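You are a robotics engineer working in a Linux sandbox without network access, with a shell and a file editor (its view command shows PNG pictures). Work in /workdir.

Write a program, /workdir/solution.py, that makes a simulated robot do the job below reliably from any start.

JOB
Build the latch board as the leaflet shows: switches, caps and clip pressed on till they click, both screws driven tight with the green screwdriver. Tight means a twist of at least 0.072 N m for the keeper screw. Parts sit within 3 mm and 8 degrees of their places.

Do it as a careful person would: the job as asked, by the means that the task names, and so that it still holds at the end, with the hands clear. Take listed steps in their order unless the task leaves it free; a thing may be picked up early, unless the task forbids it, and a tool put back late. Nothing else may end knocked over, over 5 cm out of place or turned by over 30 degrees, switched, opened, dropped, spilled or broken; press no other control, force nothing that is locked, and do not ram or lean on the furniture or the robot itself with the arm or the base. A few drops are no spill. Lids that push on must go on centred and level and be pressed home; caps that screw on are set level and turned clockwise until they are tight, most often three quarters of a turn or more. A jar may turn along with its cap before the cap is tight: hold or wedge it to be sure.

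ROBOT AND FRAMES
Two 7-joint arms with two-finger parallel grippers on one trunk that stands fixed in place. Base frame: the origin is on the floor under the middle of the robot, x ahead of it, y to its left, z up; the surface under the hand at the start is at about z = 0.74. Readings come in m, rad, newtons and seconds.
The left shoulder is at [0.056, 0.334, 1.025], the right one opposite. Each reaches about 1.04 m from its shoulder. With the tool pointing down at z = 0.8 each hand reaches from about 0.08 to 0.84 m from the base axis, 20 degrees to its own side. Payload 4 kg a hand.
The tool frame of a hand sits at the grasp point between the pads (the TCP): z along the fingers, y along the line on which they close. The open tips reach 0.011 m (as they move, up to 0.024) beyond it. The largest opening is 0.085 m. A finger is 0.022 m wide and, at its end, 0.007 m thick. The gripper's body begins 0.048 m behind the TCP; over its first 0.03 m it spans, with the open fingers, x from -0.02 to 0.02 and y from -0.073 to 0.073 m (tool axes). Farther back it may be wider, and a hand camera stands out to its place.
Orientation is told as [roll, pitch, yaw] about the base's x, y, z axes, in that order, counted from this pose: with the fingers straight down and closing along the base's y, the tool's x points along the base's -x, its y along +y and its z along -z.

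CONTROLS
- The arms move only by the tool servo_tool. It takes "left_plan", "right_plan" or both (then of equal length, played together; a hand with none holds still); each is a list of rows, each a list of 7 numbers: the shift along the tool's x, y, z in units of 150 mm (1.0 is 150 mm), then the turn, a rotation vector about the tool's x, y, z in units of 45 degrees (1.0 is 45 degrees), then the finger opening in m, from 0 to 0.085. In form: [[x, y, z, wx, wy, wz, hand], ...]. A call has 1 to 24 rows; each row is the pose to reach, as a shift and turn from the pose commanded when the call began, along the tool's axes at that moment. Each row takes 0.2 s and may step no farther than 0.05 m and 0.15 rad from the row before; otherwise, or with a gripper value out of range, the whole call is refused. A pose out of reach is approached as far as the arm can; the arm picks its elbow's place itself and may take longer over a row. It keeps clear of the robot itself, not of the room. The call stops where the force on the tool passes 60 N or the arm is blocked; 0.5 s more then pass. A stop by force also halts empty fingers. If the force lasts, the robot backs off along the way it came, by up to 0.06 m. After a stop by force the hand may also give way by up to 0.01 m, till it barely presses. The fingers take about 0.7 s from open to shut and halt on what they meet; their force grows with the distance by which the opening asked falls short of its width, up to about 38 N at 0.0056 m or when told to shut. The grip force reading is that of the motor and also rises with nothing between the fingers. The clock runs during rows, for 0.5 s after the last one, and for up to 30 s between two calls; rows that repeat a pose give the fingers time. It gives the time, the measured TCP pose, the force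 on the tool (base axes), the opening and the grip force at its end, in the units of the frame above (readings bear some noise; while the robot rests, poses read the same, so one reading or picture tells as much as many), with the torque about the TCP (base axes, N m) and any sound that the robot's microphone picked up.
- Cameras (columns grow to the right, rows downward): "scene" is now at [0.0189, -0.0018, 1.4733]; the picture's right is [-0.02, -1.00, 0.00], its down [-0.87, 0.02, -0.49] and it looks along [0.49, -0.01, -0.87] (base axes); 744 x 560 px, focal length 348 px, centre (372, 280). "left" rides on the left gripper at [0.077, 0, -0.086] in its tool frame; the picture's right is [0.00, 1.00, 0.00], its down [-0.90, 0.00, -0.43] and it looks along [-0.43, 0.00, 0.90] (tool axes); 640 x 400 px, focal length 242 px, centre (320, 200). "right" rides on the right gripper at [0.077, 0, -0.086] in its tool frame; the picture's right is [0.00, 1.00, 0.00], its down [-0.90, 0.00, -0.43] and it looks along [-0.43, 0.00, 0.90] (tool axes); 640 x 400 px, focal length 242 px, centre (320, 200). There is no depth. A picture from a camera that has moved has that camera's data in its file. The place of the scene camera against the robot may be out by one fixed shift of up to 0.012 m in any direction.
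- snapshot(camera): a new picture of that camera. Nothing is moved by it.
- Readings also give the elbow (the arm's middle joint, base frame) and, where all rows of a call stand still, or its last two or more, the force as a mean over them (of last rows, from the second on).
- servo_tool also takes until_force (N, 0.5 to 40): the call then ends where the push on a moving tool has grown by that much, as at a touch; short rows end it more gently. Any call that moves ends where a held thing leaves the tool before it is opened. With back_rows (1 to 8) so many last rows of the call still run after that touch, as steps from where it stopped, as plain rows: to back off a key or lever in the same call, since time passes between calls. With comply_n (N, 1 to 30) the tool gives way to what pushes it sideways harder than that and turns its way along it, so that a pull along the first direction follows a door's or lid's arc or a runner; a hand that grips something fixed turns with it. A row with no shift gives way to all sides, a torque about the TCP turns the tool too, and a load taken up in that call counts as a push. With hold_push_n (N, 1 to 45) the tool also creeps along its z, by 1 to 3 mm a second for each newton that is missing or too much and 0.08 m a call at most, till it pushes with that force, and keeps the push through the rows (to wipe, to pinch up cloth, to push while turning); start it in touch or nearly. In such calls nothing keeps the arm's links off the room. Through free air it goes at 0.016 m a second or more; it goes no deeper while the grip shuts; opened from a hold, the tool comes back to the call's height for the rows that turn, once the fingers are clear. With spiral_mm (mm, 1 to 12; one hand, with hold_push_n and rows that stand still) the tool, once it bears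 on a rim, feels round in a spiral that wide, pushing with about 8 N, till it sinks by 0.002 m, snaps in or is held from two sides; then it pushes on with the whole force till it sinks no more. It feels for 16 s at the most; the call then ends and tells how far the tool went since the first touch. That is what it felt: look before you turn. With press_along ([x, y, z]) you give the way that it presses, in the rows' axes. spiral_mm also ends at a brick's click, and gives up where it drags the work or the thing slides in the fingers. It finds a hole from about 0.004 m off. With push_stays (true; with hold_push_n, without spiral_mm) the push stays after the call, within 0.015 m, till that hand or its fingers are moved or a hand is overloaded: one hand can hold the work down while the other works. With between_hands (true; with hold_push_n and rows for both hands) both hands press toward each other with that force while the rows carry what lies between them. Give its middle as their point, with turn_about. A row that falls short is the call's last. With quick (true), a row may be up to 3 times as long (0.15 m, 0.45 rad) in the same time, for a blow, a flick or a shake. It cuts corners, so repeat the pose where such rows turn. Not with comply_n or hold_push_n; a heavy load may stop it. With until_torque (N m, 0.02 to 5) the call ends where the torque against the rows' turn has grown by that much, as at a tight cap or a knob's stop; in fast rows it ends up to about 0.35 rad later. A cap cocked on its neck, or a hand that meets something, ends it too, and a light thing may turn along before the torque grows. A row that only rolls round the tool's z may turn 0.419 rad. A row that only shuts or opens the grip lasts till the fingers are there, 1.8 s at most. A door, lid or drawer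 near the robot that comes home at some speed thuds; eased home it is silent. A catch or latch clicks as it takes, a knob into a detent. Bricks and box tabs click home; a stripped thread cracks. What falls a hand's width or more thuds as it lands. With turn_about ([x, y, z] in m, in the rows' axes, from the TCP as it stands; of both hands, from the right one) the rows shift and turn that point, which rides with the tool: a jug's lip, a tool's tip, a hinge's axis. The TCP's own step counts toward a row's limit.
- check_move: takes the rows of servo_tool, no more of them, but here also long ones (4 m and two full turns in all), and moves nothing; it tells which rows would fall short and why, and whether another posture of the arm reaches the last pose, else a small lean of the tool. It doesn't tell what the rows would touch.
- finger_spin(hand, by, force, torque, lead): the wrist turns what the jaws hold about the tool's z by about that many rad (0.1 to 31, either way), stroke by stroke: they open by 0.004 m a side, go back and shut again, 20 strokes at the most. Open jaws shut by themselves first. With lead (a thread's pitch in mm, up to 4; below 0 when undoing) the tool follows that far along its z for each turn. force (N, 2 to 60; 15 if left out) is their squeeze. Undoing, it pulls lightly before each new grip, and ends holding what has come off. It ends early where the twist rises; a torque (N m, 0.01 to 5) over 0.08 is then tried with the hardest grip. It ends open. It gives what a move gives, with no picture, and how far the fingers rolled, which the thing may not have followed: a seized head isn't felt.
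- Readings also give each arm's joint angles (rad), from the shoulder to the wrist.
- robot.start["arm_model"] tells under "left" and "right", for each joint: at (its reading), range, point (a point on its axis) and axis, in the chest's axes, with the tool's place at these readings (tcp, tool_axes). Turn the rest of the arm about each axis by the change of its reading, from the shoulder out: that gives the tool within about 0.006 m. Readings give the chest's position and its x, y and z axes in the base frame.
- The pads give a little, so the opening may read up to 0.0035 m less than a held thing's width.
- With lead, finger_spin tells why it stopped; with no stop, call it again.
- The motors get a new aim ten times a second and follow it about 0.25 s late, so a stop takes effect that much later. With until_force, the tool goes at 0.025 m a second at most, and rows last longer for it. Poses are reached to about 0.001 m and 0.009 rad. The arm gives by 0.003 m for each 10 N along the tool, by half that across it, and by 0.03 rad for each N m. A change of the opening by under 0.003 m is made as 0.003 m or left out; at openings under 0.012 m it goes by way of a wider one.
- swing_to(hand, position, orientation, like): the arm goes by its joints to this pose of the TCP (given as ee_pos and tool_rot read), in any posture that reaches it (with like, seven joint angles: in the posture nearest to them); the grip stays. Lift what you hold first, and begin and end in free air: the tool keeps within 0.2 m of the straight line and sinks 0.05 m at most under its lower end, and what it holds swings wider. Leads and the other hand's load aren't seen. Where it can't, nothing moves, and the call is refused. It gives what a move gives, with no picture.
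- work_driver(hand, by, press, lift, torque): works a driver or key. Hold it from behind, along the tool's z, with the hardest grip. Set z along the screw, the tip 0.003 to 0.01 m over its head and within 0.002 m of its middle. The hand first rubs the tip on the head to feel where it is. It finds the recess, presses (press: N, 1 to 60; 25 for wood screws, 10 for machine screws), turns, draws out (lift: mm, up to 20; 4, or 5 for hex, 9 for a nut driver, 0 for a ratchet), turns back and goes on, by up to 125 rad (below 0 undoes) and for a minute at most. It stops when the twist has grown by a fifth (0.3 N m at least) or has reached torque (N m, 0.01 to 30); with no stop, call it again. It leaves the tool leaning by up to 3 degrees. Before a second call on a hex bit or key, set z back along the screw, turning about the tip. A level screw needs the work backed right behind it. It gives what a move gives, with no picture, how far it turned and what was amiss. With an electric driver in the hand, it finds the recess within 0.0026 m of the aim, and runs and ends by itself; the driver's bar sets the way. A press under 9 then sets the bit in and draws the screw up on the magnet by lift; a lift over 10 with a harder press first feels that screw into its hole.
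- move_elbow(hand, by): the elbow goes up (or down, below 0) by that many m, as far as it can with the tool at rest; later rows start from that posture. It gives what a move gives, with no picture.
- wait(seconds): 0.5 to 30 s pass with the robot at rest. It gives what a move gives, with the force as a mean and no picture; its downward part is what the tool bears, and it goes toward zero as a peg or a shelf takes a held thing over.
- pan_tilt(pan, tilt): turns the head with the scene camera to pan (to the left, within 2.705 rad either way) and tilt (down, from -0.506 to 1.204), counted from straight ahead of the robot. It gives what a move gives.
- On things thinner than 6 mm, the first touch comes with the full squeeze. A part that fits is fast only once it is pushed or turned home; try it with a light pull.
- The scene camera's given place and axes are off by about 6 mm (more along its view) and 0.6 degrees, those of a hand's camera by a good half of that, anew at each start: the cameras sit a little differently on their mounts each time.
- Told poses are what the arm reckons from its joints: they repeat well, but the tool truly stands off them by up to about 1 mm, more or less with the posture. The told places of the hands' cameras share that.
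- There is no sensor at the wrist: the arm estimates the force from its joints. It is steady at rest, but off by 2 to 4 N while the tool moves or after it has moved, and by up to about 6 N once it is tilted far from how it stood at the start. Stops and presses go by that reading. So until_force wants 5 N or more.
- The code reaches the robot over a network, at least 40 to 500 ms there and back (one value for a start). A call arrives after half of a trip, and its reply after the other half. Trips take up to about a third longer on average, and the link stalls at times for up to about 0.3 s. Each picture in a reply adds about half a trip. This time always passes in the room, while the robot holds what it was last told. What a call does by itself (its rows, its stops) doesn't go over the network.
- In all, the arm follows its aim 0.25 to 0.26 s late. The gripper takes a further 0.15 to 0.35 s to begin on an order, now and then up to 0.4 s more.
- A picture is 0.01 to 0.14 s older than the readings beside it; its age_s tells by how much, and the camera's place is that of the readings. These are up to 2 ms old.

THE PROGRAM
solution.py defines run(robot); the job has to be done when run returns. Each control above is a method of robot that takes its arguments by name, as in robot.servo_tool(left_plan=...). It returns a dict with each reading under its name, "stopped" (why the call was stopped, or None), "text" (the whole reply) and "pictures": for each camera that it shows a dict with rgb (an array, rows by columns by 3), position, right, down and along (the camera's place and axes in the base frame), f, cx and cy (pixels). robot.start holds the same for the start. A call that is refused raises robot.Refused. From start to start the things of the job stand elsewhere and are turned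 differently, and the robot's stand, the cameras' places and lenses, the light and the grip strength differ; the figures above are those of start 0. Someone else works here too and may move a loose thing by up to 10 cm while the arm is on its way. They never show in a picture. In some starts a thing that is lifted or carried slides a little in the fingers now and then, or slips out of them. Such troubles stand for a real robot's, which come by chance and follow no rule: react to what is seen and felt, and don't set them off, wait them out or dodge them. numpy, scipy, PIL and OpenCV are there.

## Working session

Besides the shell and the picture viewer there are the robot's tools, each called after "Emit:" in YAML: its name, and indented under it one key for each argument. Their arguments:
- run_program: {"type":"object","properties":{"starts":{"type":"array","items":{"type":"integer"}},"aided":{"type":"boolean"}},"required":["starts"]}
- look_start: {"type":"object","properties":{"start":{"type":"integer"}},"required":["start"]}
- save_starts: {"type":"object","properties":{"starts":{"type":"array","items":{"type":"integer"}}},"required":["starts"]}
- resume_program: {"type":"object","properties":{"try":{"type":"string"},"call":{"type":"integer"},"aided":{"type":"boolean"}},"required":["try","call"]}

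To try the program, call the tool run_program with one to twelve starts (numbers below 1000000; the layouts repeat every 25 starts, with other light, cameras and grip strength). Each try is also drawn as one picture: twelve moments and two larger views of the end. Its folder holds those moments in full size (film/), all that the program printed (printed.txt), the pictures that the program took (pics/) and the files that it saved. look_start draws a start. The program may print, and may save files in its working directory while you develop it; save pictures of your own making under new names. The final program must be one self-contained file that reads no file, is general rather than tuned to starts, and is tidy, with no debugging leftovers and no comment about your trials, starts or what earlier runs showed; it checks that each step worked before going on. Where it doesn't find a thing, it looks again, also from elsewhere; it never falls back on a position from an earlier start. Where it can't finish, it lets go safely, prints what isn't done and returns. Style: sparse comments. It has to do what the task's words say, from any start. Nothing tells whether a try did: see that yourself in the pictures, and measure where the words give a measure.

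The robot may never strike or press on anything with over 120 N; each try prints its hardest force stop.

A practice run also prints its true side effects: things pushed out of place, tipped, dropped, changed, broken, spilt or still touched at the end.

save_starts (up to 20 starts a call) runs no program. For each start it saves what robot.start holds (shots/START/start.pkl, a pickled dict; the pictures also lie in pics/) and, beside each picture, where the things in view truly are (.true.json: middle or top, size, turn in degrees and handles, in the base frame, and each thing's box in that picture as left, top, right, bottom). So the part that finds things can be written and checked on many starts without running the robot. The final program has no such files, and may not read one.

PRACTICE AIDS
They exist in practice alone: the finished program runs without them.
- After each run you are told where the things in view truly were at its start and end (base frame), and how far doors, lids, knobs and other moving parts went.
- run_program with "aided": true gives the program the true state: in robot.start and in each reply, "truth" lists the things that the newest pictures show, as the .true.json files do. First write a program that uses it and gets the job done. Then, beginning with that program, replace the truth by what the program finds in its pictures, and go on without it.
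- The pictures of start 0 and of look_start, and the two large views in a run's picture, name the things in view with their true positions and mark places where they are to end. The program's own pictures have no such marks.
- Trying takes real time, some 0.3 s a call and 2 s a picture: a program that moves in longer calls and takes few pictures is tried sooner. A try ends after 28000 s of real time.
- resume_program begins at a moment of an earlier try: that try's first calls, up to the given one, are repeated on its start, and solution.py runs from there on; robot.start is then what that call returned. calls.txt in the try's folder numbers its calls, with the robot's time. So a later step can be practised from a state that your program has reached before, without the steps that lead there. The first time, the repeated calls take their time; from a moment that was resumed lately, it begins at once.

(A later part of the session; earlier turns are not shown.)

```bash
cd /workdir; cat src/70_hands.py
```

```text
# ---------------------------------------------------------------- going about the bench

SAFE = 0.79
SURVEY_HEIGHT = 0.904
SLIDES = [(3, 0, 0), (-3, 0, 0), (0, 0, 3), (0, 0, -3), (3, 0, 3), (-3, 0, -3)]


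class Hands:
    """Moves the two arms over the bench, one at a time, and finds, takes and lays down loose parts."""

    def __init__(self, robot):
        self.link, self.bench = Link(robot), Bench()
        scene = View(self.link.call("snapshot", camera="scene")["pictures"]["scene"])
        self.arms = [Arm(self.link, name, scene) for name in ("left", "right")]
        self.tumbled, self.surveys, self.fumbles, self.pending = set(), 0, 0, None

    def other(self, arm):
        return self.arms[arm is self.arms[0]]

    def way(self, arm, goal, opening):
        """The easiest way up, across and down to a pose."""
        relief = self.bench.relief() if self.bench.board is not None else None
        load = apply(arm.load.T, arm.load.kind.shape.points[::5]) if arm.load else np.zeros((0, 3))
        body = np.vstack([gripper(opening).corners, load])

        def lifted(T):
            return shifted(T, EZ * max(0, SAFE - apply(T, body)[:, 2].min()))

        def cost(poses):
            strain = np.maximum(arm.strain(np.array(poses)) - max(0.8, *arm.strain(np.array([start, end]))), 0).max()
            room = min(relief.room(T, opening, load) for T in poses) if relief else 1
            return len(poses) + 200 * strain + 20000 * max(0.006 - room, 0)
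        start, end = lifted(arm.T), lifted(goal)
        poses = [lifted(T) for T in arm.route(start, end, arm.twist)]
        if cost(poses) > len(poses) + 10:
            middle = np.clip((start[:3, 3] + end[:3, 3]) / 2, [0.42, -0.3, 0.84], [0.55, 0.3, 1])
            stops = [pose(middle + [0, y * arm.side, 0], facing(yaw * DEG)) for y in (0, 0.1) for yaw in range(0, 360, 45)]
            poses = min([poses] + [[lifted(T) for T in arm.route(start, stop, arm.twist) + arm.route(stop, end)] for stop in stops],
                        key=cost)
        stops = [arm.T, start] + poses + [end, goal, goal]
        return [T for A, B in zip(stops, stops[1:]) for T in line(A, B, 0.046, 0.146)]

    def travel(self, arm, goal, grip=None, alone=True, within=0.004):
        if alone:
            self.park(self.other(arm))
        if not arm.load and grip is not None and abs(grip - arm.grip) > 0.003 and arm.T[2, 3] < SAFE:
            arm.rise(SAFE - arm.T[2, 3])
        for attempt in range(2):
            if attempt or arm.tangled:
                self.regroup(arm)
            reply = arm.play(self.way(arm, goal, arm.opening if grip is None else max(grip, arm.opening)), grip)
            if arm.is_at(goal, within):
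                return
        raise Trouble(f"the {arm.name} hand did not arrive: {reply['stopped'] or 'out of reach'}")

    def regroup(self, arm):
        """Swings an arm into its usual posture."""
        x, y, z = arm.T[:3, 3]
        arm.through(pose([min(x, 0.7), y, max(z, 0.85)], arm.T[:3, :3]))
        for stop, end in itertools.product(([min(x, 0.55), y, 0.95], [0.55, 0.3 * arm.side, 1.05]), (0.48, 0.62)):
            arm.through(pose(stop, arm.T[:3, :3]))
            try:
                reply = self.link.call("swing_to", hand=arm.name, position=[end, 0.3 * arm.side, 1.02], orientation=[0, 0, 0],
                                       like=ELBOW_UP)
            except Trouble:
                continue
            return arm.check_load(reply)

    def park(self, arm):
        place = np.array([0.33, 0.45 * arm.side, 0.95])
        if dist(arm.T[:3, 3], place) > 0.03:
            self.travel(arm, pose(place, facing(60 * DEG * arm.side)), alone=False, within=0.03)

    def look(self, arm):
        return classify(arm.look(), arm.mat)

    def survey(self):
        """Looks the whole table over, from other places each time."""
        views, shift, yaw = [], (0, 0.05, -0.04)[self.surveys % 3], (0, 90, -60)[self.surveys % 3] * DEG
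        self.surveys += 1
        for arm in self.arms:
            own = []
            for x, y in ((0.41, 0.36), (0.56, 0.36), (0.70, 0.36), (0.70, 0.12), (0.56, 0.12), (0.41, 0.12)):
                R = rot(EY * -8 * DEG * (x > 0.6)) @ facing(yaw * arm.side)
                place = [min(x - 0.06 * (1 - np.cos(yaw)), 0.7), (y + shift - 0.05 * np.sin(yaw)) * arm.side, SURVEY_HEIGHT]
                self.travel(arm, pose(place, R), WIDE, within=0.04)
                if arm.mount is CAMERA:
                    arm.calibrate(0.75 - 0.08 * self.surveys)
                own.append(arm.look())
            arm.mat = np.median([mat_colour(view) for view in own], 0)
            views += [classify(view, arm.mat) for view in own]
        self.bench.chart(views, self.tumbled)

    def inspect(self, place, distance, avoid=(), slant=0.13):
        """A view of a place from this far off, facing another way than the views to avoid."""
        relief, options = self.bench.relief(), []
        for arm, yaw, pitch in itertools.product(self.arms, range(0, 360, 30), (0, -15, 15, -30, 30, -45)):
            R = facing(yaw * DEG, pitch * DEG)
            T = pose(place - R @ [CAMERA[0, 3] - slant * distance, 0, CAMERA[2, 3] + distance], R)
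            if arm.strain(T) < 0.9:
                alike = sum(max((T @ CAMERA)[:3, 0] @ view.T[:3, 0], 0) ** 2 for view in avoid)
                options.append(((pitch / 25) ** 2 + arm.strain(T) + np.linalg.norm(T - arm.T) * 0.4 + 4 * alike, arm, T))
        for _, arm, T in sorted(options, key=lambda o: o[0]):
            if relief.room(T, WIDE) > 0.012:
                self.travel(arm, T, WIDE, within=0.02)
                return self.look(arm)
        raise Trouble("a place could not be looked at")

    def on_board(self, but=None):
        return [(shape, self.bench.board @ local) for shape, local in self.bench.seated if local is not but]

    def measure_board(self, views, about, others=()):
        """Follows the board, which lies loose in its fixture. Gives the share of its edges that were found."""
        board, fits = self.bench.board, []
        for x, y in ((0, 0), (2, 0), (-2, 0), (0, 2), (0, -2)):
            if not fits or fits[0][1] < 0.45:
                T, found = fit(BOARD, board @ at(x, y), views, slack([1.5, 1.5, 0.3], [0.02, 0.02, 0.5]),
                               others=list(others) + self.on_board(), about=about)
                fits.append((T, found - 0.05 * bool(fits)))
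        T, found = max(fits, key=lambda f: f[1])
        if found > 0.3:
            self.bench.board = T
        return found

    def note(self, view, kind, near=None, within=1.0):
        kinds = SHINY if kind in SHINY else (kind,)
        self.bench.take_in([p for k in kinds for p in self.bench.spot(view, k, near, within, k in self.tumbled)])

    def known(self, kind):
        return [part for part in self.bench.loose if part.kind is kind]

    def search(self, kind, place, distances):
        """Looks round a place till one more part of this kind is known; tells whether it came to that."""
        count, views = len(self.known(kind)), []
        for distance in distances:
            with contextlib.suppress(Trouble):
                views.append(self.inspect(place, distance, views))
                self.note(views[-1], kind)
            if len(self.known(kind)) > count:
                return True
        return False

    def find(self, kind, near):
        """The loose parts of this kind, the surest and nearest to a place first. If none is known, it is searched for."""
        for afresh in (False, True):
            if afresh and not self.known(kind):
                self.survey()
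            for place in self.bench.unexplained(kind)[:4]:
                if not self.known(kind):
                    self.search(kind, place, (0.16 + kind.radius,) * 2)
        if not self.known(kind):
            self.fish(kind, self.bench.board[:3, 3])
        if not self.known(kind):
            raise Trouble(f"no {kind.name} was found")
        return sorted(self.known(kind), key=lambda part: dist(part.place, near) + 10 * max(0.76 - part.score, 0))

    def lose(self, part):
        """Gives up where a part was thought to lie, and looks for it nearby."""
        self.bench.loose = [p for p in self.bench.loose if p is not part]
        self.search(part.kind, part.place, (0.26, 0.2, 0.26))

    def approach(self, part, transfer, trust):
        """Looks at the part from just before the grasp; gives it if it lies as the plan took it to.

        trust: how much that reading is favoured over a fresh one.
        """
        arm, relief, poses = transfer.arm, self.bench.relief(), []
        for aside in (-0.025, -0.012, 0, 0.015):
            T = transfer.tool @ pose([aside, 0, -0.04])
            up = max(0.005 - relief.room(T, transfer.opening), 0)
            poses.append((max(arm.strain(shifted(T, EZ * up)), 0.9) + 10 * up + aside, shifted(T, EZ * up)))
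        self.travel(arm, min(poses, key=lambda p: p[0])[1], transfer.opening, within=0.015)
        view, kind = self.look(arm), part.kind
        self.bench.loose.remove(part)
        others = len(self.known(kind))
        self.note(view, kind, part.place, 0.13)
        seen = [p for p in self.bench.loose if p.kind is kind and dist(p.place, part.place) < 0.025]
        tracked = faced(view, track(view, part)) if kind in self.tumbled else track(view, part)
        rivals = [p for p in self.bench.loose if p.kind in SHINY and self.bench.clash(p, tracked)] if kind in SHINY else []
        if tracked.score > max([CREDIBLE] + [p.score - trust for p in seen + rivals]):
            self.bench.take_in([tracked])
            seen = [tracked]
        if len(self.known(kind)) == others and not seen:
            self.bench.failed.append(transfer.tool)
            self.lose(part)
        if not seen:
            return None
        seen = min(seen, key=lambda p: dist(p.place, part.place))
        seen.T, planned = lengthwise(view, kind, seen.T), transfer.tool
        transfer.start = min(turned(seen.T, seen.place, kind.rests[seen.rest][1]),
                             key=lambda T: np.linalg.norm(rotvec(inv(T) @ transfer.start)))
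        if not kind.rests[seen.rest][1]:
            transfer.start = pose(transfer.start[:3, 3], (planned @ turn(EX, -transfer.roll) @ inv(transfer.G))[:3, :3])
        room = self.bench.relief(seen).room(transfer.tool, transfer.opening)
        same = dist(planned[:3, 3], transfer.tool[:3, 3]) < 0.008 and np.linalg.norm(rotvec(inv(planned) @ transfer.tool)) < 0.2
        return seen if same and seen.rest == part.rest and room > -1.5 * MM and arm.strain(transfer.tool) < 1.1 else None

    def pick(self, part, transfer):
        arm, grip, T = transfer.arm, transfer.grip, transfer.tool
        arm.through(shifted(T, EZ * max(arm.T[2, 3] - T[2, 3], 0.02)), shifted(T, EZ * 0.018), shifted(T, EZ * 0.005), rest=1)
        touched = arm.feel_down(shifted(T, -EZ * 5 * MM))
        level = apply(arm.T, gripper(arm.opening).corners)[:, 2].min() - TABLE
        if level > apply(T, gripper(arm.opening).corners)[:, 2].min() - TABLE + 2.5 * MM:
            raise Trouble(f"the fingers met something beside the {part.kind.name}")
        level *= touched and abs(level) < 2 * MM
        arm.play([shifted(arm.T, EZ * (T[2, 3] + level - arm.T[2, 3]))] * 4, 0.0)
        if not -3.5 * MM < arm.opening - grip.width < 4 * MM:
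            arm.set_grip(transfer.opening)
            raise Trouble(f"the fingers did not close on the {part.kind.name} as they should")
        self.bench.loose.remove(part)
        held = inv(arm.T) @ shifted(transfer.start, EZ * level)
        pinch, axis = apply(held, grip.point), held[:3, :3] @ grip.axis
        square = rot(np.cross(axis, EY * np.sign(axis[1])))
        arm.load = Part(part.kind, part.rest, pose(pinch * [1, 0, 1], square) @ pose(-pinch) @ held, part.score)
        arm.width = arm.opening
        arm.rise(0.05)

    def measure_hold(self, arm, view):
        """Finds the held part in the hand's own picture; tells whether it sits about as it was taken."""
        load, R = arm.load, arm.T[:3, :3]
        freedom = slack([2, 1, 1], [0.3, 1, 0.3]) if load.kind is SCREWDRIVER else slack([1, 1.5, 0.4], [0.3, 0.7, 1])
        before, sight = load.place, unit(load.place - CAMERA[:3, 3])
        T, found = fit_from(SLIDES, load.kind.shape, arm.T @ load.T, [view], freedom, R, R @ sight)
        load.T = inv(arm.T) @ lengthwise(view, load.kind, T)
        return abs(np.cross(load.place - before, sight)[1]) < 1.5 * MM and found > 0.18 and arm.opening > arm.width - 1.2 * MM

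    def let_go(self, arm, lift=0.04, by=RELEASE):
        arm.load = None
        arm.set_grip(arm.opening + by)
        if arm.opening > arm.grip + 0.6 * MM:  # the fingers have come down on something wider
            arm.set_grip(arm.opening + RELEASE)
        arm.rise(lift)

    def lay_down(self, arm, goal, rest, release=RELEASE):
        """Lays the held part on the table, as near to this pose as its hold allows."""
        load = arm.load
        T = above_table(goal @ inv(load.T), arm.opening)
        self.travel(arm, shifted(T, EZ * 0.008))
        if arm.feel_down(shifted(T, -EZ * 4 * MM)):
            arm.rise(0.5 * MM)
        self.let_go(arm, by=release)
        self.bench.loose.append(Part(load.kind, rest, goal, load.score))

    def fish(self, kind, place, also=()):
        """Lifts a part that lies anyhow near a place onto a free spot; tells whether it found one there."""
        for within, distance in ((0.13, 0.22), (0.02 + kind.radius, 0.14 + 0.6 * kind.radius)):
            views = []
            for _ in range(4):
                views.append(self.inspect(place, distance, views, 0.5))
            self.measure_board(views, self.bench.board[:3, 3], [(kind.shape, T) for T in also])
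            stray = Stray(self.bench, kind, views, also)
            hull = stray.hull(place, within)
            if hull is None:
                return False
            place = hull.mean(0)
        P = stray.pose(hull)
        pinch = plan_pinch(self.bench, self.arms, kind, P)
        if pinch is None:
            raise Trouble(f"the {kind.name} lies where no grasp reaches it")
        arm, T, opening = pinch
        self.bench.failed.append(T)
        self.travel(arm, shifted(T, EZ * 0.03), opening)
        if arm.feel_down(T):
            arm.rise(0.5 * MM)
        arm.play([arm.T] * 4, 0.0)
        if arm.opening < 2.5 * MM:
            arm.set_grip(opening)
            raise Trouble(f"the fingers missed the {kind.name}")
        self.bench.sweep(kind.shape, P)
        flat = kind.lying(0, *apply(P, kind.middle)[:2], np.arctan2(P[1, 0], P[0, 0]))
        flat = shifted(flat, EZ * (apply(P, kind.shape.corners)[:, 2].min() - TABLE - MM))
        arm.load, arm.width = Part(kind, 0, inv(arm.T) @ flat, 0), arm.opening
        arm.through(shifted(arm.T, EZ * 0.02), shifted(arm.T, EZ * 0.05), step=0.005)
        self.set_aside(arm)
        return True

    def retrieve(self, kind, place, also=(), tries=4):
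        """Gets a part that went astray near a place back onto the table; tells whether it was found."""
        self.tumbled.add(kind)
        self.pending = functools.partial(self.retrieve, kind, place, also, tries - 1) if tries > 1 else None
        found = self.search(kind, place, (0.26, 0.2)) or self.fish(kind, place, also)
        self.pending = None
        return found

    def dislodge(self, part):
        """Fishes up a part that does not lie as it seems to."""
        self.bench.forget(part)
        if not self.fish(part.kind, part.place):
            raise Trouble(f"the {part.kind.name} does not show where it seemed to lie")

    def shove(self, part, seats):
        """Frees a part that no planned grasp reaches."""
        stroke = plan_shove(self.bench, self.arms, part, seats)
        if stroke is None:
            return self.dislodge(part)
        arm, poses = stroke
        self.travel(arm, shifted(poses[0], EZ * 0.012), 0.0)
        if not arm.feel_down(poses[0]):
            arm.play(poses[1:] + poses[-1:], until_force=12)
        arm.through(shifted(arm.T, EZ * 0.03 - 0.1 * (poses[-1] - poses[0])[:3, 3]))
        self.lose(part)

    def take(self, kind, seats, last=None):
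        """Gets a part of this kind into a hand, held so that it can go to one of the seats. Gives the transfer."""
        rechecked, misses = False, 0
        for _ in range(14):
            parts = self.find(kind, seats[0][:3, 3])
            plans = ((part, plan(self.bench, self.arms, part, seats, last)) for part in parts)
            part, transfer = next((p for p in plans if p[1]), (parts[0], None))
            if misses > 4 or self.fumbles > 1:
                misses = self.fumbles = 0
                self.dislodge(part)
                continue
            if transfer is None:
                if rechecked:
                    self.shove(part, seats)
                else:
                    self.lose(part)
                rechecked = True
                continue
            try:
                part = self.approach(part, transfer, 0.06 * misses - 0.03)
                misses = misses + 1 if part is None else 0
                if part is None:
                    continue
                self.pick(part, transfer)
            except Dropped:
                raise
            except Trouble:
                self.bench.failed.append(transfer.tool)
                self.fumbles += 1
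                raise
            self.fumbles = 0
            if transfer.rest == SEAT:
                return transfer
            if kind not in SHINY:
                self.measure_hold(transfer.arm, transfer.arm.look())
            self.lay_down(transfer.arm, transfer.goal, transfer.rest)
        raise Trouble(f"the {kind.name} could not be taken")

    def set_aside(self, arm):
        """Lays the held part on a free spot, and looks how it has come to lie."""
        load, spot = arm.load, self.bench.free_spot(arm.load.kind)
        goals = [load.kind.lying(load.rest, *spot[:2], yaw * DEG) for yaw in range(0, 360, 15)]
        self.lay_down(arm, min(goals, key=lambda P: arm.strain(P @ inv(load.T))), load.rest, 0.02)
        self.tumbled.add(load.kind)
        self.lose(self.bench.loose[-1])

    def recover(self, trouble=None):
        """Gets the hands clear after a trouble, and looks for what fell."""
        if isinstance(trouble, Dropped):
            self.pending = functools.partial(self.retrieve, trouble.kind, trouble.place)
        for arm in self.arms:
            if arm.T[2, 3] < SAFE:
                arm.rise(0.03)
            if arm.load and not arm.wields:
                self.set_aside(arm)
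        if self.pending:
            self.pending()

    def insist(self, step, *arguments, tries=12):
        """Does a step, and again after each trouble."""
        trouble = None
        for _ in range(tries):
            try:
                if trouble:
                    self.recover(trouble)
                return step(*arguments)
            except Trouble as new:
                trouble = new
                print(f"trouble: {trouble}")
        raise trouble
```

```bash
cd /workdir; cat dev/trace.py; cat /tmp/c12.py; echo ------; cat /tmp/c15.py; echo -----; cat /tmp/c5.py; cat dev/vw.py dev/lib.py
```

```text
# ---- development tracing
import re, pickle, traceback, time as _time
np.set_printoptions(precision=1, suppress=True, linewidth=220)
_LOG = open('log.txt', 'w'); _N = [0, 0, 0.0]; _DEPTH = [0]; _JOINTS = []; _JOB = []
def log(*a):
    print(f"{_N[0]:4d} {_N[2]:6.0f} " + ' ' * _DEPTH[0], *a, file=_LOG, flush=True)
def fmt(x):
    if isinstance(x, Arm): return x.name[0].upper()
    if isinstance(x, Kind): return x.name
    if isinstance(x, Seat): return f"<{x.kind.name} {x.local[0,3]*1000:.0f},{x.local[1,3]*1000:.0f}>"
    if isinstance(x, Part): return f"<{x.kind.name} r{x.rest} {x.place[:2]*1000} yaw{np.arctan2(*(x.T@inv(x.kind.rests[x.rest][0]))[1::-1,0])/DEG:.0f} s{x.score:.2f}>"
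    if isinstance(x, Transfer): return f"<T {fmt(x.arm)} w{x.grip.width*1000:.0f}/{x.opening*1000:.0f} lean{np.arccos(min(1,-x.tool[2,2]))/DEG:.0f} roll{x.roll/DEG:.0f} st{x.arm.strain(x.tool):.1f} ->{x.rest} g{apply(inv(x.G),x.grip.point)*1000}>"
    if isinstance(x, View): return f"pic{getattr(x,'n','?')}"
    if isinstance(x, np.ndarray) and x.shape == (4, 4): return f"{x[:3,3]*1000}{rotvec(x)/DEG}"
    if isinstance(x, np.ndarray) and x.shape == (3,): return f"{x*1000}"
    if isinstance(x, np.ndarray): return '..'
    if isinstance(x, (float, np.floating)): return f"{x:.3g}"
    if isinstance(x, (tuple, list)): return '(' + ' '.join(fmt(k) for k in x[:4]) + ')'
    if isinstance(x, (Bench, Shape, Hands, dict)): return ''
    return str(x)[:60]
_call = Link.call
def _traced_call(self, control, **k):
    r = _call(self, control, **k); _N[0] += 1; _N[2] = r.get('time', _N[2])
    if control == 'snapshot': return r
    _JOINTS.append((_N[0], {a: r[a] for a in r if 'joint angles' in a or 'ee_pos' in a or 'tool_rot' in a}))
    hand = k.get('hand') or ('left' if 'left_plan' in k else 'right')
    s = [re.sub(r'; the commanded pose.*', '', l).replace('the force on the tool changed by as much as was asked', 'FORCE') for l in r['text'].split('\n') if not re.match(r'(left|right)[_ ]|chest|head pan|time|stops so far|hardest', l)]
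    o = {a: b for a, b in k.items() if 'plan' not in a and a not in ('press_along', 'turn_about', 'like', 'orientation', 'position')}
    if s or o or _VERBOSE: log('.', hand[0], len(k.get(hand + '_plan', [])), o or '', np.array(r[hand + '_ee_pos']) * 1000, 'F', np.array(r[hand + '_wrist_force']), f"Mz{r[hand+'_moment'][2]:.2f} w{r[hand+'_opening']*1000:.1f}", ' | '.join(s)[:260])
    return r
Link.call = _traced_call; _VERBOSE = False
_look = Arm.look
_VIEWS = []
def _traced_look(self):
    v = _look(self); v.n = _N[0]; _VIEWS.append(dict(n=v.n, arm=self.name, T=self.T, cam=v.T, w=self.opening, f=v.f, centre=v.centre, mat=self.mat, load=self.load and (self.load.kind.name, self.load.T), board=_JOB[0].bench.board, truth=self.link.readings.get('truth'), jpg=cv2.imencode('.png', v.rgb.astype('u1'))[1])); _true_hold(self); return v
Arm.look = _traced_look
def _wrap(owner, name, after=None, before=True):
    f = owner[name] if isinstance(owner, dict) else getattr(owner, name)
    def g(*a, **k):
        if before: log(name, *[fmt(x) for x in a])
        pre = after(a, None, None) if after else None
        _DEPTH[0] += 1
        try: r = f(*a, **k)
        except Exception as e:
            _DEPTH[0] -= 1; log('!!', name, type(e).__name__, e); raise
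        _DEPTH[0] -= 1
        if after: log('=', name, after(a, r, pre or 0))
        elif r is not None or not before: log('=', name, fmt(r))
        return r
    if isinstance(owner, dict): owner[name] = g
    else: setattr(owner, name, g)
def _hold(a, r, pre):
    if pre is None: return [a[1].load.T]
    k = a[1].load.kind
    return f"{fmt(a[2])} ok {r} d{(apply(a[1].load.T,k.middle)-apply(pre[0],k.middle))*1000} r{rotvec(a[1].load.T@inv(pre[0]))/DEG}"
def _board(a, r, pre):
    b = a[0].bench.board
    if pre is None: return [b]
    return f"{fmt(a[1])} found {fmt(r)} d{(apply(b@inv(pre[0]),a[2])-a[2])*1000} r{rotvec(b@inv(pre[0]))/DEG}"
for _n in 'install take pick lay_down insert press shove recover regroup survey inspect lose fetch_driver return_driver drive hand_over thread_bar report set_aside search withdraw finish bed fish retrieve dislodge align_bar seize'.split():
    if hasattr(Job, _n): _wrap(Job, _n)
for _n in 'approach find touch'.split(): _wrap(Job, _n, before=False)
_wrap(globals(), 'plan', before=False)
def _drv(a, r, pre):
    if pre is None: return [a[1].load.T]
    return f"found {fmt(r)} tip {apply(a[1].load.T,TIP)*1000} d{(apply(a[1].load.T,TIP)-apply(pre[0],TIP))*1000} r{rotvec(a[1].load.T@inv(pre[0]))/DEG}"
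_wrap(Job, 'measure_driver', _drv, False); _wrap(Job, 'true_up', _drv, False); _wrap(Job, 'line_up', lambda a, r, pre: [0] if pre is None else f'tip {apply(a[1].load.T,TIP)*1000} head {a[0].head(a[2])*1000}', False)
def _ver(a, r, pre):
    if pre is None: return [0]
    P = a[0].bench.board @ a[2].local
    return f"{fmt(a[1])} " + ('NONE' if r is None else f"{(apply(r,a[2].kind.middle)-apply(P,a[2].kind.middle))*1000} r{rotvec(r@inv(P))/DEG}")
_wrap(Job, 'verify', _ver, False)
_NAMES = {'clip': 'wire clip', 'cap': 'push cap', 'spring': 'spring', 'screw': 'keeper screw', 'black switch': 'black micro', 'red switch': 'red micro', 'grey switch': 'grey micro'}
def _true_hold(arm):
    if not arm.load or not arm.link.readings.get('truth'): return
    p = apply(arm.T @ arm.load.T, arm.load.kind.middle); n = _NAMES.get(arm.load.kind.name, arm.load.kind.name)
    c = [t for t in arm.link.readings['truth'] if n in t['name'] and 'centre' in t and dist(t['centre'], p) < 0.03]
    if c:
        t = min(c, key=lambda t: dist(t['centre'], p)); log('  truth in hand', (t['centre'] - p) @ arm.T[:3, :3] * 1000, 'tilt', t.get('tilt'))
_wrap(Job, 'measure_hold', _hold, False); _wrap(Job, 'measure_board', _board, False)
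_wrap(Job, 'find_bar', lambda a, r, pre: [0] if pre is None else f"{fmt(a[1])} {fmt(inv(a[0].bench.board @ BAR_SEAT) @ r[0])} {r[1]:.2f}", False)
_wrap(globals(), 'plan_pinch', before=False)
_HULLS = []
def _hull(a, r, pre):
    if pre is None: return [0]
    b = a[0].bench
    _HULLS.append(dict(views=[v.n for v in a[0].views], kind=a[0].kind.name, place=a[1], within=a[2], known=a[0]._also, board=b.board, fixture=b.fixture, tape=b.tape, big=b.big, heights=b.heights, seated=len(b.seated), loose=[(p.kind.name, p.rest, p.T) for p in b.loose]))
    pickle.dump(_HULLS, open('hulls.pkl', 'wb'))
    return 'NONE' if r is None else f"{len(r)} mid {r.mean(0)*1000} size {np.ptp(r,axis=0)*1000} low {r[:,2].min()*1000:.1f}"
_wrap(Stray, 'hull', _hull, False)
_sinit = Stray.__init__
def _traced_sinit(self, bench, kind, views, also=()): self._also = list(also); _sinit(self, bench, kind, views, also)
Stray.__init__ = _traced_sinit
def _spose(a, r, pre):
    if pre is None: return [0]
    k = a[0].kind; m = apply(r, k.middle); n = _NAMES.get(k.name, k.name)
    tr = [t for t in _JOB[0].link.readings.get('truth') or [] if n in t['name'] and 'centre' in t and dist(t['centre'], m) < 0.06]
    return f"{m*1000} tilt {np.arccos(np.clip(r[2,2],-1,1))/DEG:.0f} " + ' '.join(f"err {(m-t['centre'])*1000} true tilt {t.get('tilt')}" for t in tr)
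_wrap(Stray, 'pose', _spose, False)
_init = Job.__init__
def _traced_init(self, robot): _init(self, robot); _JOB.append(self)
Job.__init__ = _traced_init
_run = run
def run(robot):
    try: _run(robot)
    except Exception: log(traceback.format_exc()); print(traceback.format_exc()[-150:])
    finally: log('end'); pickle.dump(_JOINTS, open('joints.pkl', 'wb')); pickle.dump(_VIEWS, open('views.pkl', 'wb'))
import sys; sys.path.insert(0,'dev')
from lib import *; load(globals())
from vw import *
np.set_printoptions(precision=2,suppress=True,linewidth=200)
D=pickle.load(open('/tmp/drv.pkl','rb')); res=pickle.load(open('/tmp/res.pkl','rb'))
ys=np.arange(-6,6.01,0.25)
def strip(w,L,x0=48,x1=100):
    xs=np.arange(x1,x0,-2.0)
    side=unit(np.cross(L[:3,0],w.eye-L[:3,3]))
    uv=w.pixels(apply(L,np.outer(xs,EX)*MM)[:,None]+ys[None,:,None]*side*MM).astype(np.float32)
    s=np.log(cv2.remap(w.rgb,uv[...,0],uv[...,1],cv2.INTER_LINEAR)+8)
    return np.dstack([s.mean(2)*0.5,(s[...,0]-s[...,1]),(s[...,2]-s[...,1])])
def scores(s,r):
    s=cv2.GaussianBlur(s,(0,0),0.1,sigmaY=0.75)
    sd=np.sqrt((np.linalg.norm(s[2:]-s[:-2],axis=2)**2).mean(0))
    tv=[np.log(sd[(sg*ys>r)&(sg*ys<r+1.6)].mean()/sd[(sg*ys>r-1.6)&(sg*ys<r)].mean()) for sg in (-1,1)]
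    ed=[]
    for sg in (-1,1):
        d=np.linalg.norm(s[:,(sg*ys>r)&(sg*ys<r+1.1)].mean(1)-s[:,(sg*ys>r-1.1)&(sg*ys<r)].mean(1),axis=1); ed.append((d/(d+0.08)).mean())
    return sum(tv),sum(ed),2*min(ed),2*min(tv)
A=np.arange(-2.4,2.41,0.06); S=[];Y=[]
for v in D:
    w=view(globals(),v,False).seen_from(v['T']); L=v['load'][1]
    Ts=[turn(EX,a*DEG)@L for a in A]; Y.append([apply(T,TIP)[1]*1000 for T in Ts])
    S.append([[scores(s,r) for r in (2.9,3.1)] for s in (strip(w,T) for T in Ts)])
pickle.dump((np.array(S),np.array(Y)),open('/tmp/sy.pkl','wb'))
------
import sys; sys.path.insert(0,'dev')
from lib import *; load(globals())
from vw import *
np.set_printoptions(precision=2,suppress=True,linewidth=200)
D=pickle.load(open('/tmp/drv.pkl','rb')); S,Y=pickle.load(open('/tmp/sy.pkl','rb')); y1=Y[np.arange(len(Y)),(S[:,:,0]@[1,3,0,0]).argmax(1)]
import os
J={}
def armT(run,n,arm):
    if run not in J: J[run]=pickle.load(open(f'runs/{run}/joints.pkl','rb'))
    r=[r for k,r in J[run] if k<=n][-1]
    return pose(r[arm+'_ee_pos'],Rotation.from_euler('xyz',r[arm+'_tool_rot']).as_matrix()@DOWN)
def strip(view,T,xs,ys):
    side=unit(np.cross(T[:3,0],view.eye-T[:3,3]))
    uv=view.pixels(apply(T,np.outer(xs,EX)*MM)[:,None]+np.outer(ys,side)*MM).astype(np.float32)
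    return cv2.remap(view.rgb,uv[...,0],uv[...,1],cv2.INTER_LINEAR),side
def bit(view,T):
    xs,ys=np.arange(97,120,0.25),np.arange(-10,10.1,0.25)
    s,side=strip(view,T,xs,ys); s=s.mean(2); bg=np.median(s); lo=np.percentile(s,2)
    dark=np.clip(((bg-s)/(bg-lo)-0.25)/0.5,0,1); w=dark.sum(1)*0.25
    return side,dark.sum(0)@ys/dark.sum(),97+w.sum()*0.25/5.6,lo/bg,w[:8].mean()
for v,y in zip(D,y1):
    if v['k']!=1: continue
    L=v['aim'][0]['load'][1]
    views=[view(globals(),t,False).seen_from(armT(v['run'],t['n'],v['arm'])) for t in v['tu']]
    T=L
    for _ in range(2):
        b=[bit(w,T) for w in views]
        A=np.array([[*q[0][:2],1] for q in b]); d=np.linalg.solve(A,[q[1] for q in b]); e=np.array([q[2] for q in b])
        tip=apply(T,TIP); T=shifted(pose(R=rot(np.cross(tip,np.r_[d[:2],0]*MM)/(tip@tip)))@T,T[:3,0]*(e.mean()-106.3)*MM)
    tr=[t for t in v['truth'] or [] if 'driver' in t['name']]
    tz=f"{(tr[0]['foot_top_z'][0]-apply(v['T']@T,TIP)[2])*1000:.1f} {(tr[0]['foot_top_z'][0]-apply(v['T']@L,TIP)[2])*1000:.1f}" if tr else ''
    print(v['run'],v['n'],v['arm'][0],v['trueup'],apply(T,TIP)*1000,f"own y {y:.1f} c {d[2]:.1f}",e,f"{b[0][3]:.2f} w{b[0][4]:.1f}",tz)
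-----
import sys; sys.path.insert(0,'dev')
from lib import *; load(globals())
from vw import *
np.set_printoptions(precision=2,suppress=True,linewidth=200)
run=sys.argv[1]; V=views(run); ns=sorted(V)
ims=[]
for n in map(int,sys.argv[2].split(',')):
    v=V[n]; w=view(globals(),v,False); nxt=V[ns[min(ns.index(n)+1,len(ns)-1)]]
    S=5
    D=v['T']@(nxt['load'][1] if nxt['arm']==v['arm'] and nxt['load'] else v['load'][1])
    c=w.pixels(apply(D,TIP)); x0,y0=int(c[0])-45,int(c[1])-45
    im=cv2.resize(rgb(v)[y0:y0+90,x0:x0+90],None,fx=S,fy=S,interpolation=cv2.INTER_CUBIC); raw=im.copy()
    def dots(shape,T,col):
        for u in w.pixels(apply(T,shape.points[visible_edges(shape,T,w)])): cv2.circle(im,tuple(np.rint((u-[x0,y0]+.5)*S-.5).astype(int)),1,col,-1)
    dots(DRIVER,D,(255,0,0)); dots(BOARD,nxt['board'],(0,0,255))
    for x in (-94,94): dots(SCREW,nxt['board']@at(x,30,24),(0,255,0))
    ims+= [raw,im]
mont(ims,'/tmp/a.png',4)
import sys,pickle; sys.path.insert(0,'/workdir/dev')
import numpy as np, cv2, glob
from mont import mont
def views(run):
    d=glob.glob(f'/workdir/runs/{run}*')[0]
    return {v['n']:v for v in pickle.load(open(d+'/views.pkl','rb'))}
def rgb(v): return cv2.imdecode(v['jpg'],1)
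def view(g,v,classify=True):
    pic=dict(rgb=rgb(v),f=v['f'],cx=v['centre'][0]+.5,cy=v['centre'][1]+.5,right=[1,0,0],down=[0,1,0],along=[0,0,1],position=[0,0,0])
    w=g['View'](pic,v['cam'])
    for s in g['gripper'](v['w']).solids[4:]: w.paint(s,v['T'],w.blind)
    w.blind=cv2.dilate(w.blind,np.ones((3,3),np.uint8)); w.opening=v['w']; w.tool=v['T']
    return g['classify'](w,v['mat']) if classify else w
if __name__=='__main__':
    # vw.py out cols crop scale run:n ...
    ims=[]
    for a in sys.argv[5:]:
        r,ns=a.split(':'); V=views(r)
        for n in ns.split(','):
            n=int(n); k=max(m for m in V if m<=n); ims.append(rgb(V[k]))
    crop=eval(sys.argv[3])
    mont(ims,sys.argv[1],int(sys.argv[2]),crop=crop,scale=float(sys.argv[4]))
import glob, sys, pickle
sys.path.insert(0,'/workdir/dev')
from mont import mont
def load(g, upto='99'):
    for f in sorted(glob.glob('/workdir/src/[0-9]*.py')):
        if f.split('/')[-1][:2]<=upto: exec(compile(open(f).read(),f,'exec'),g)
```

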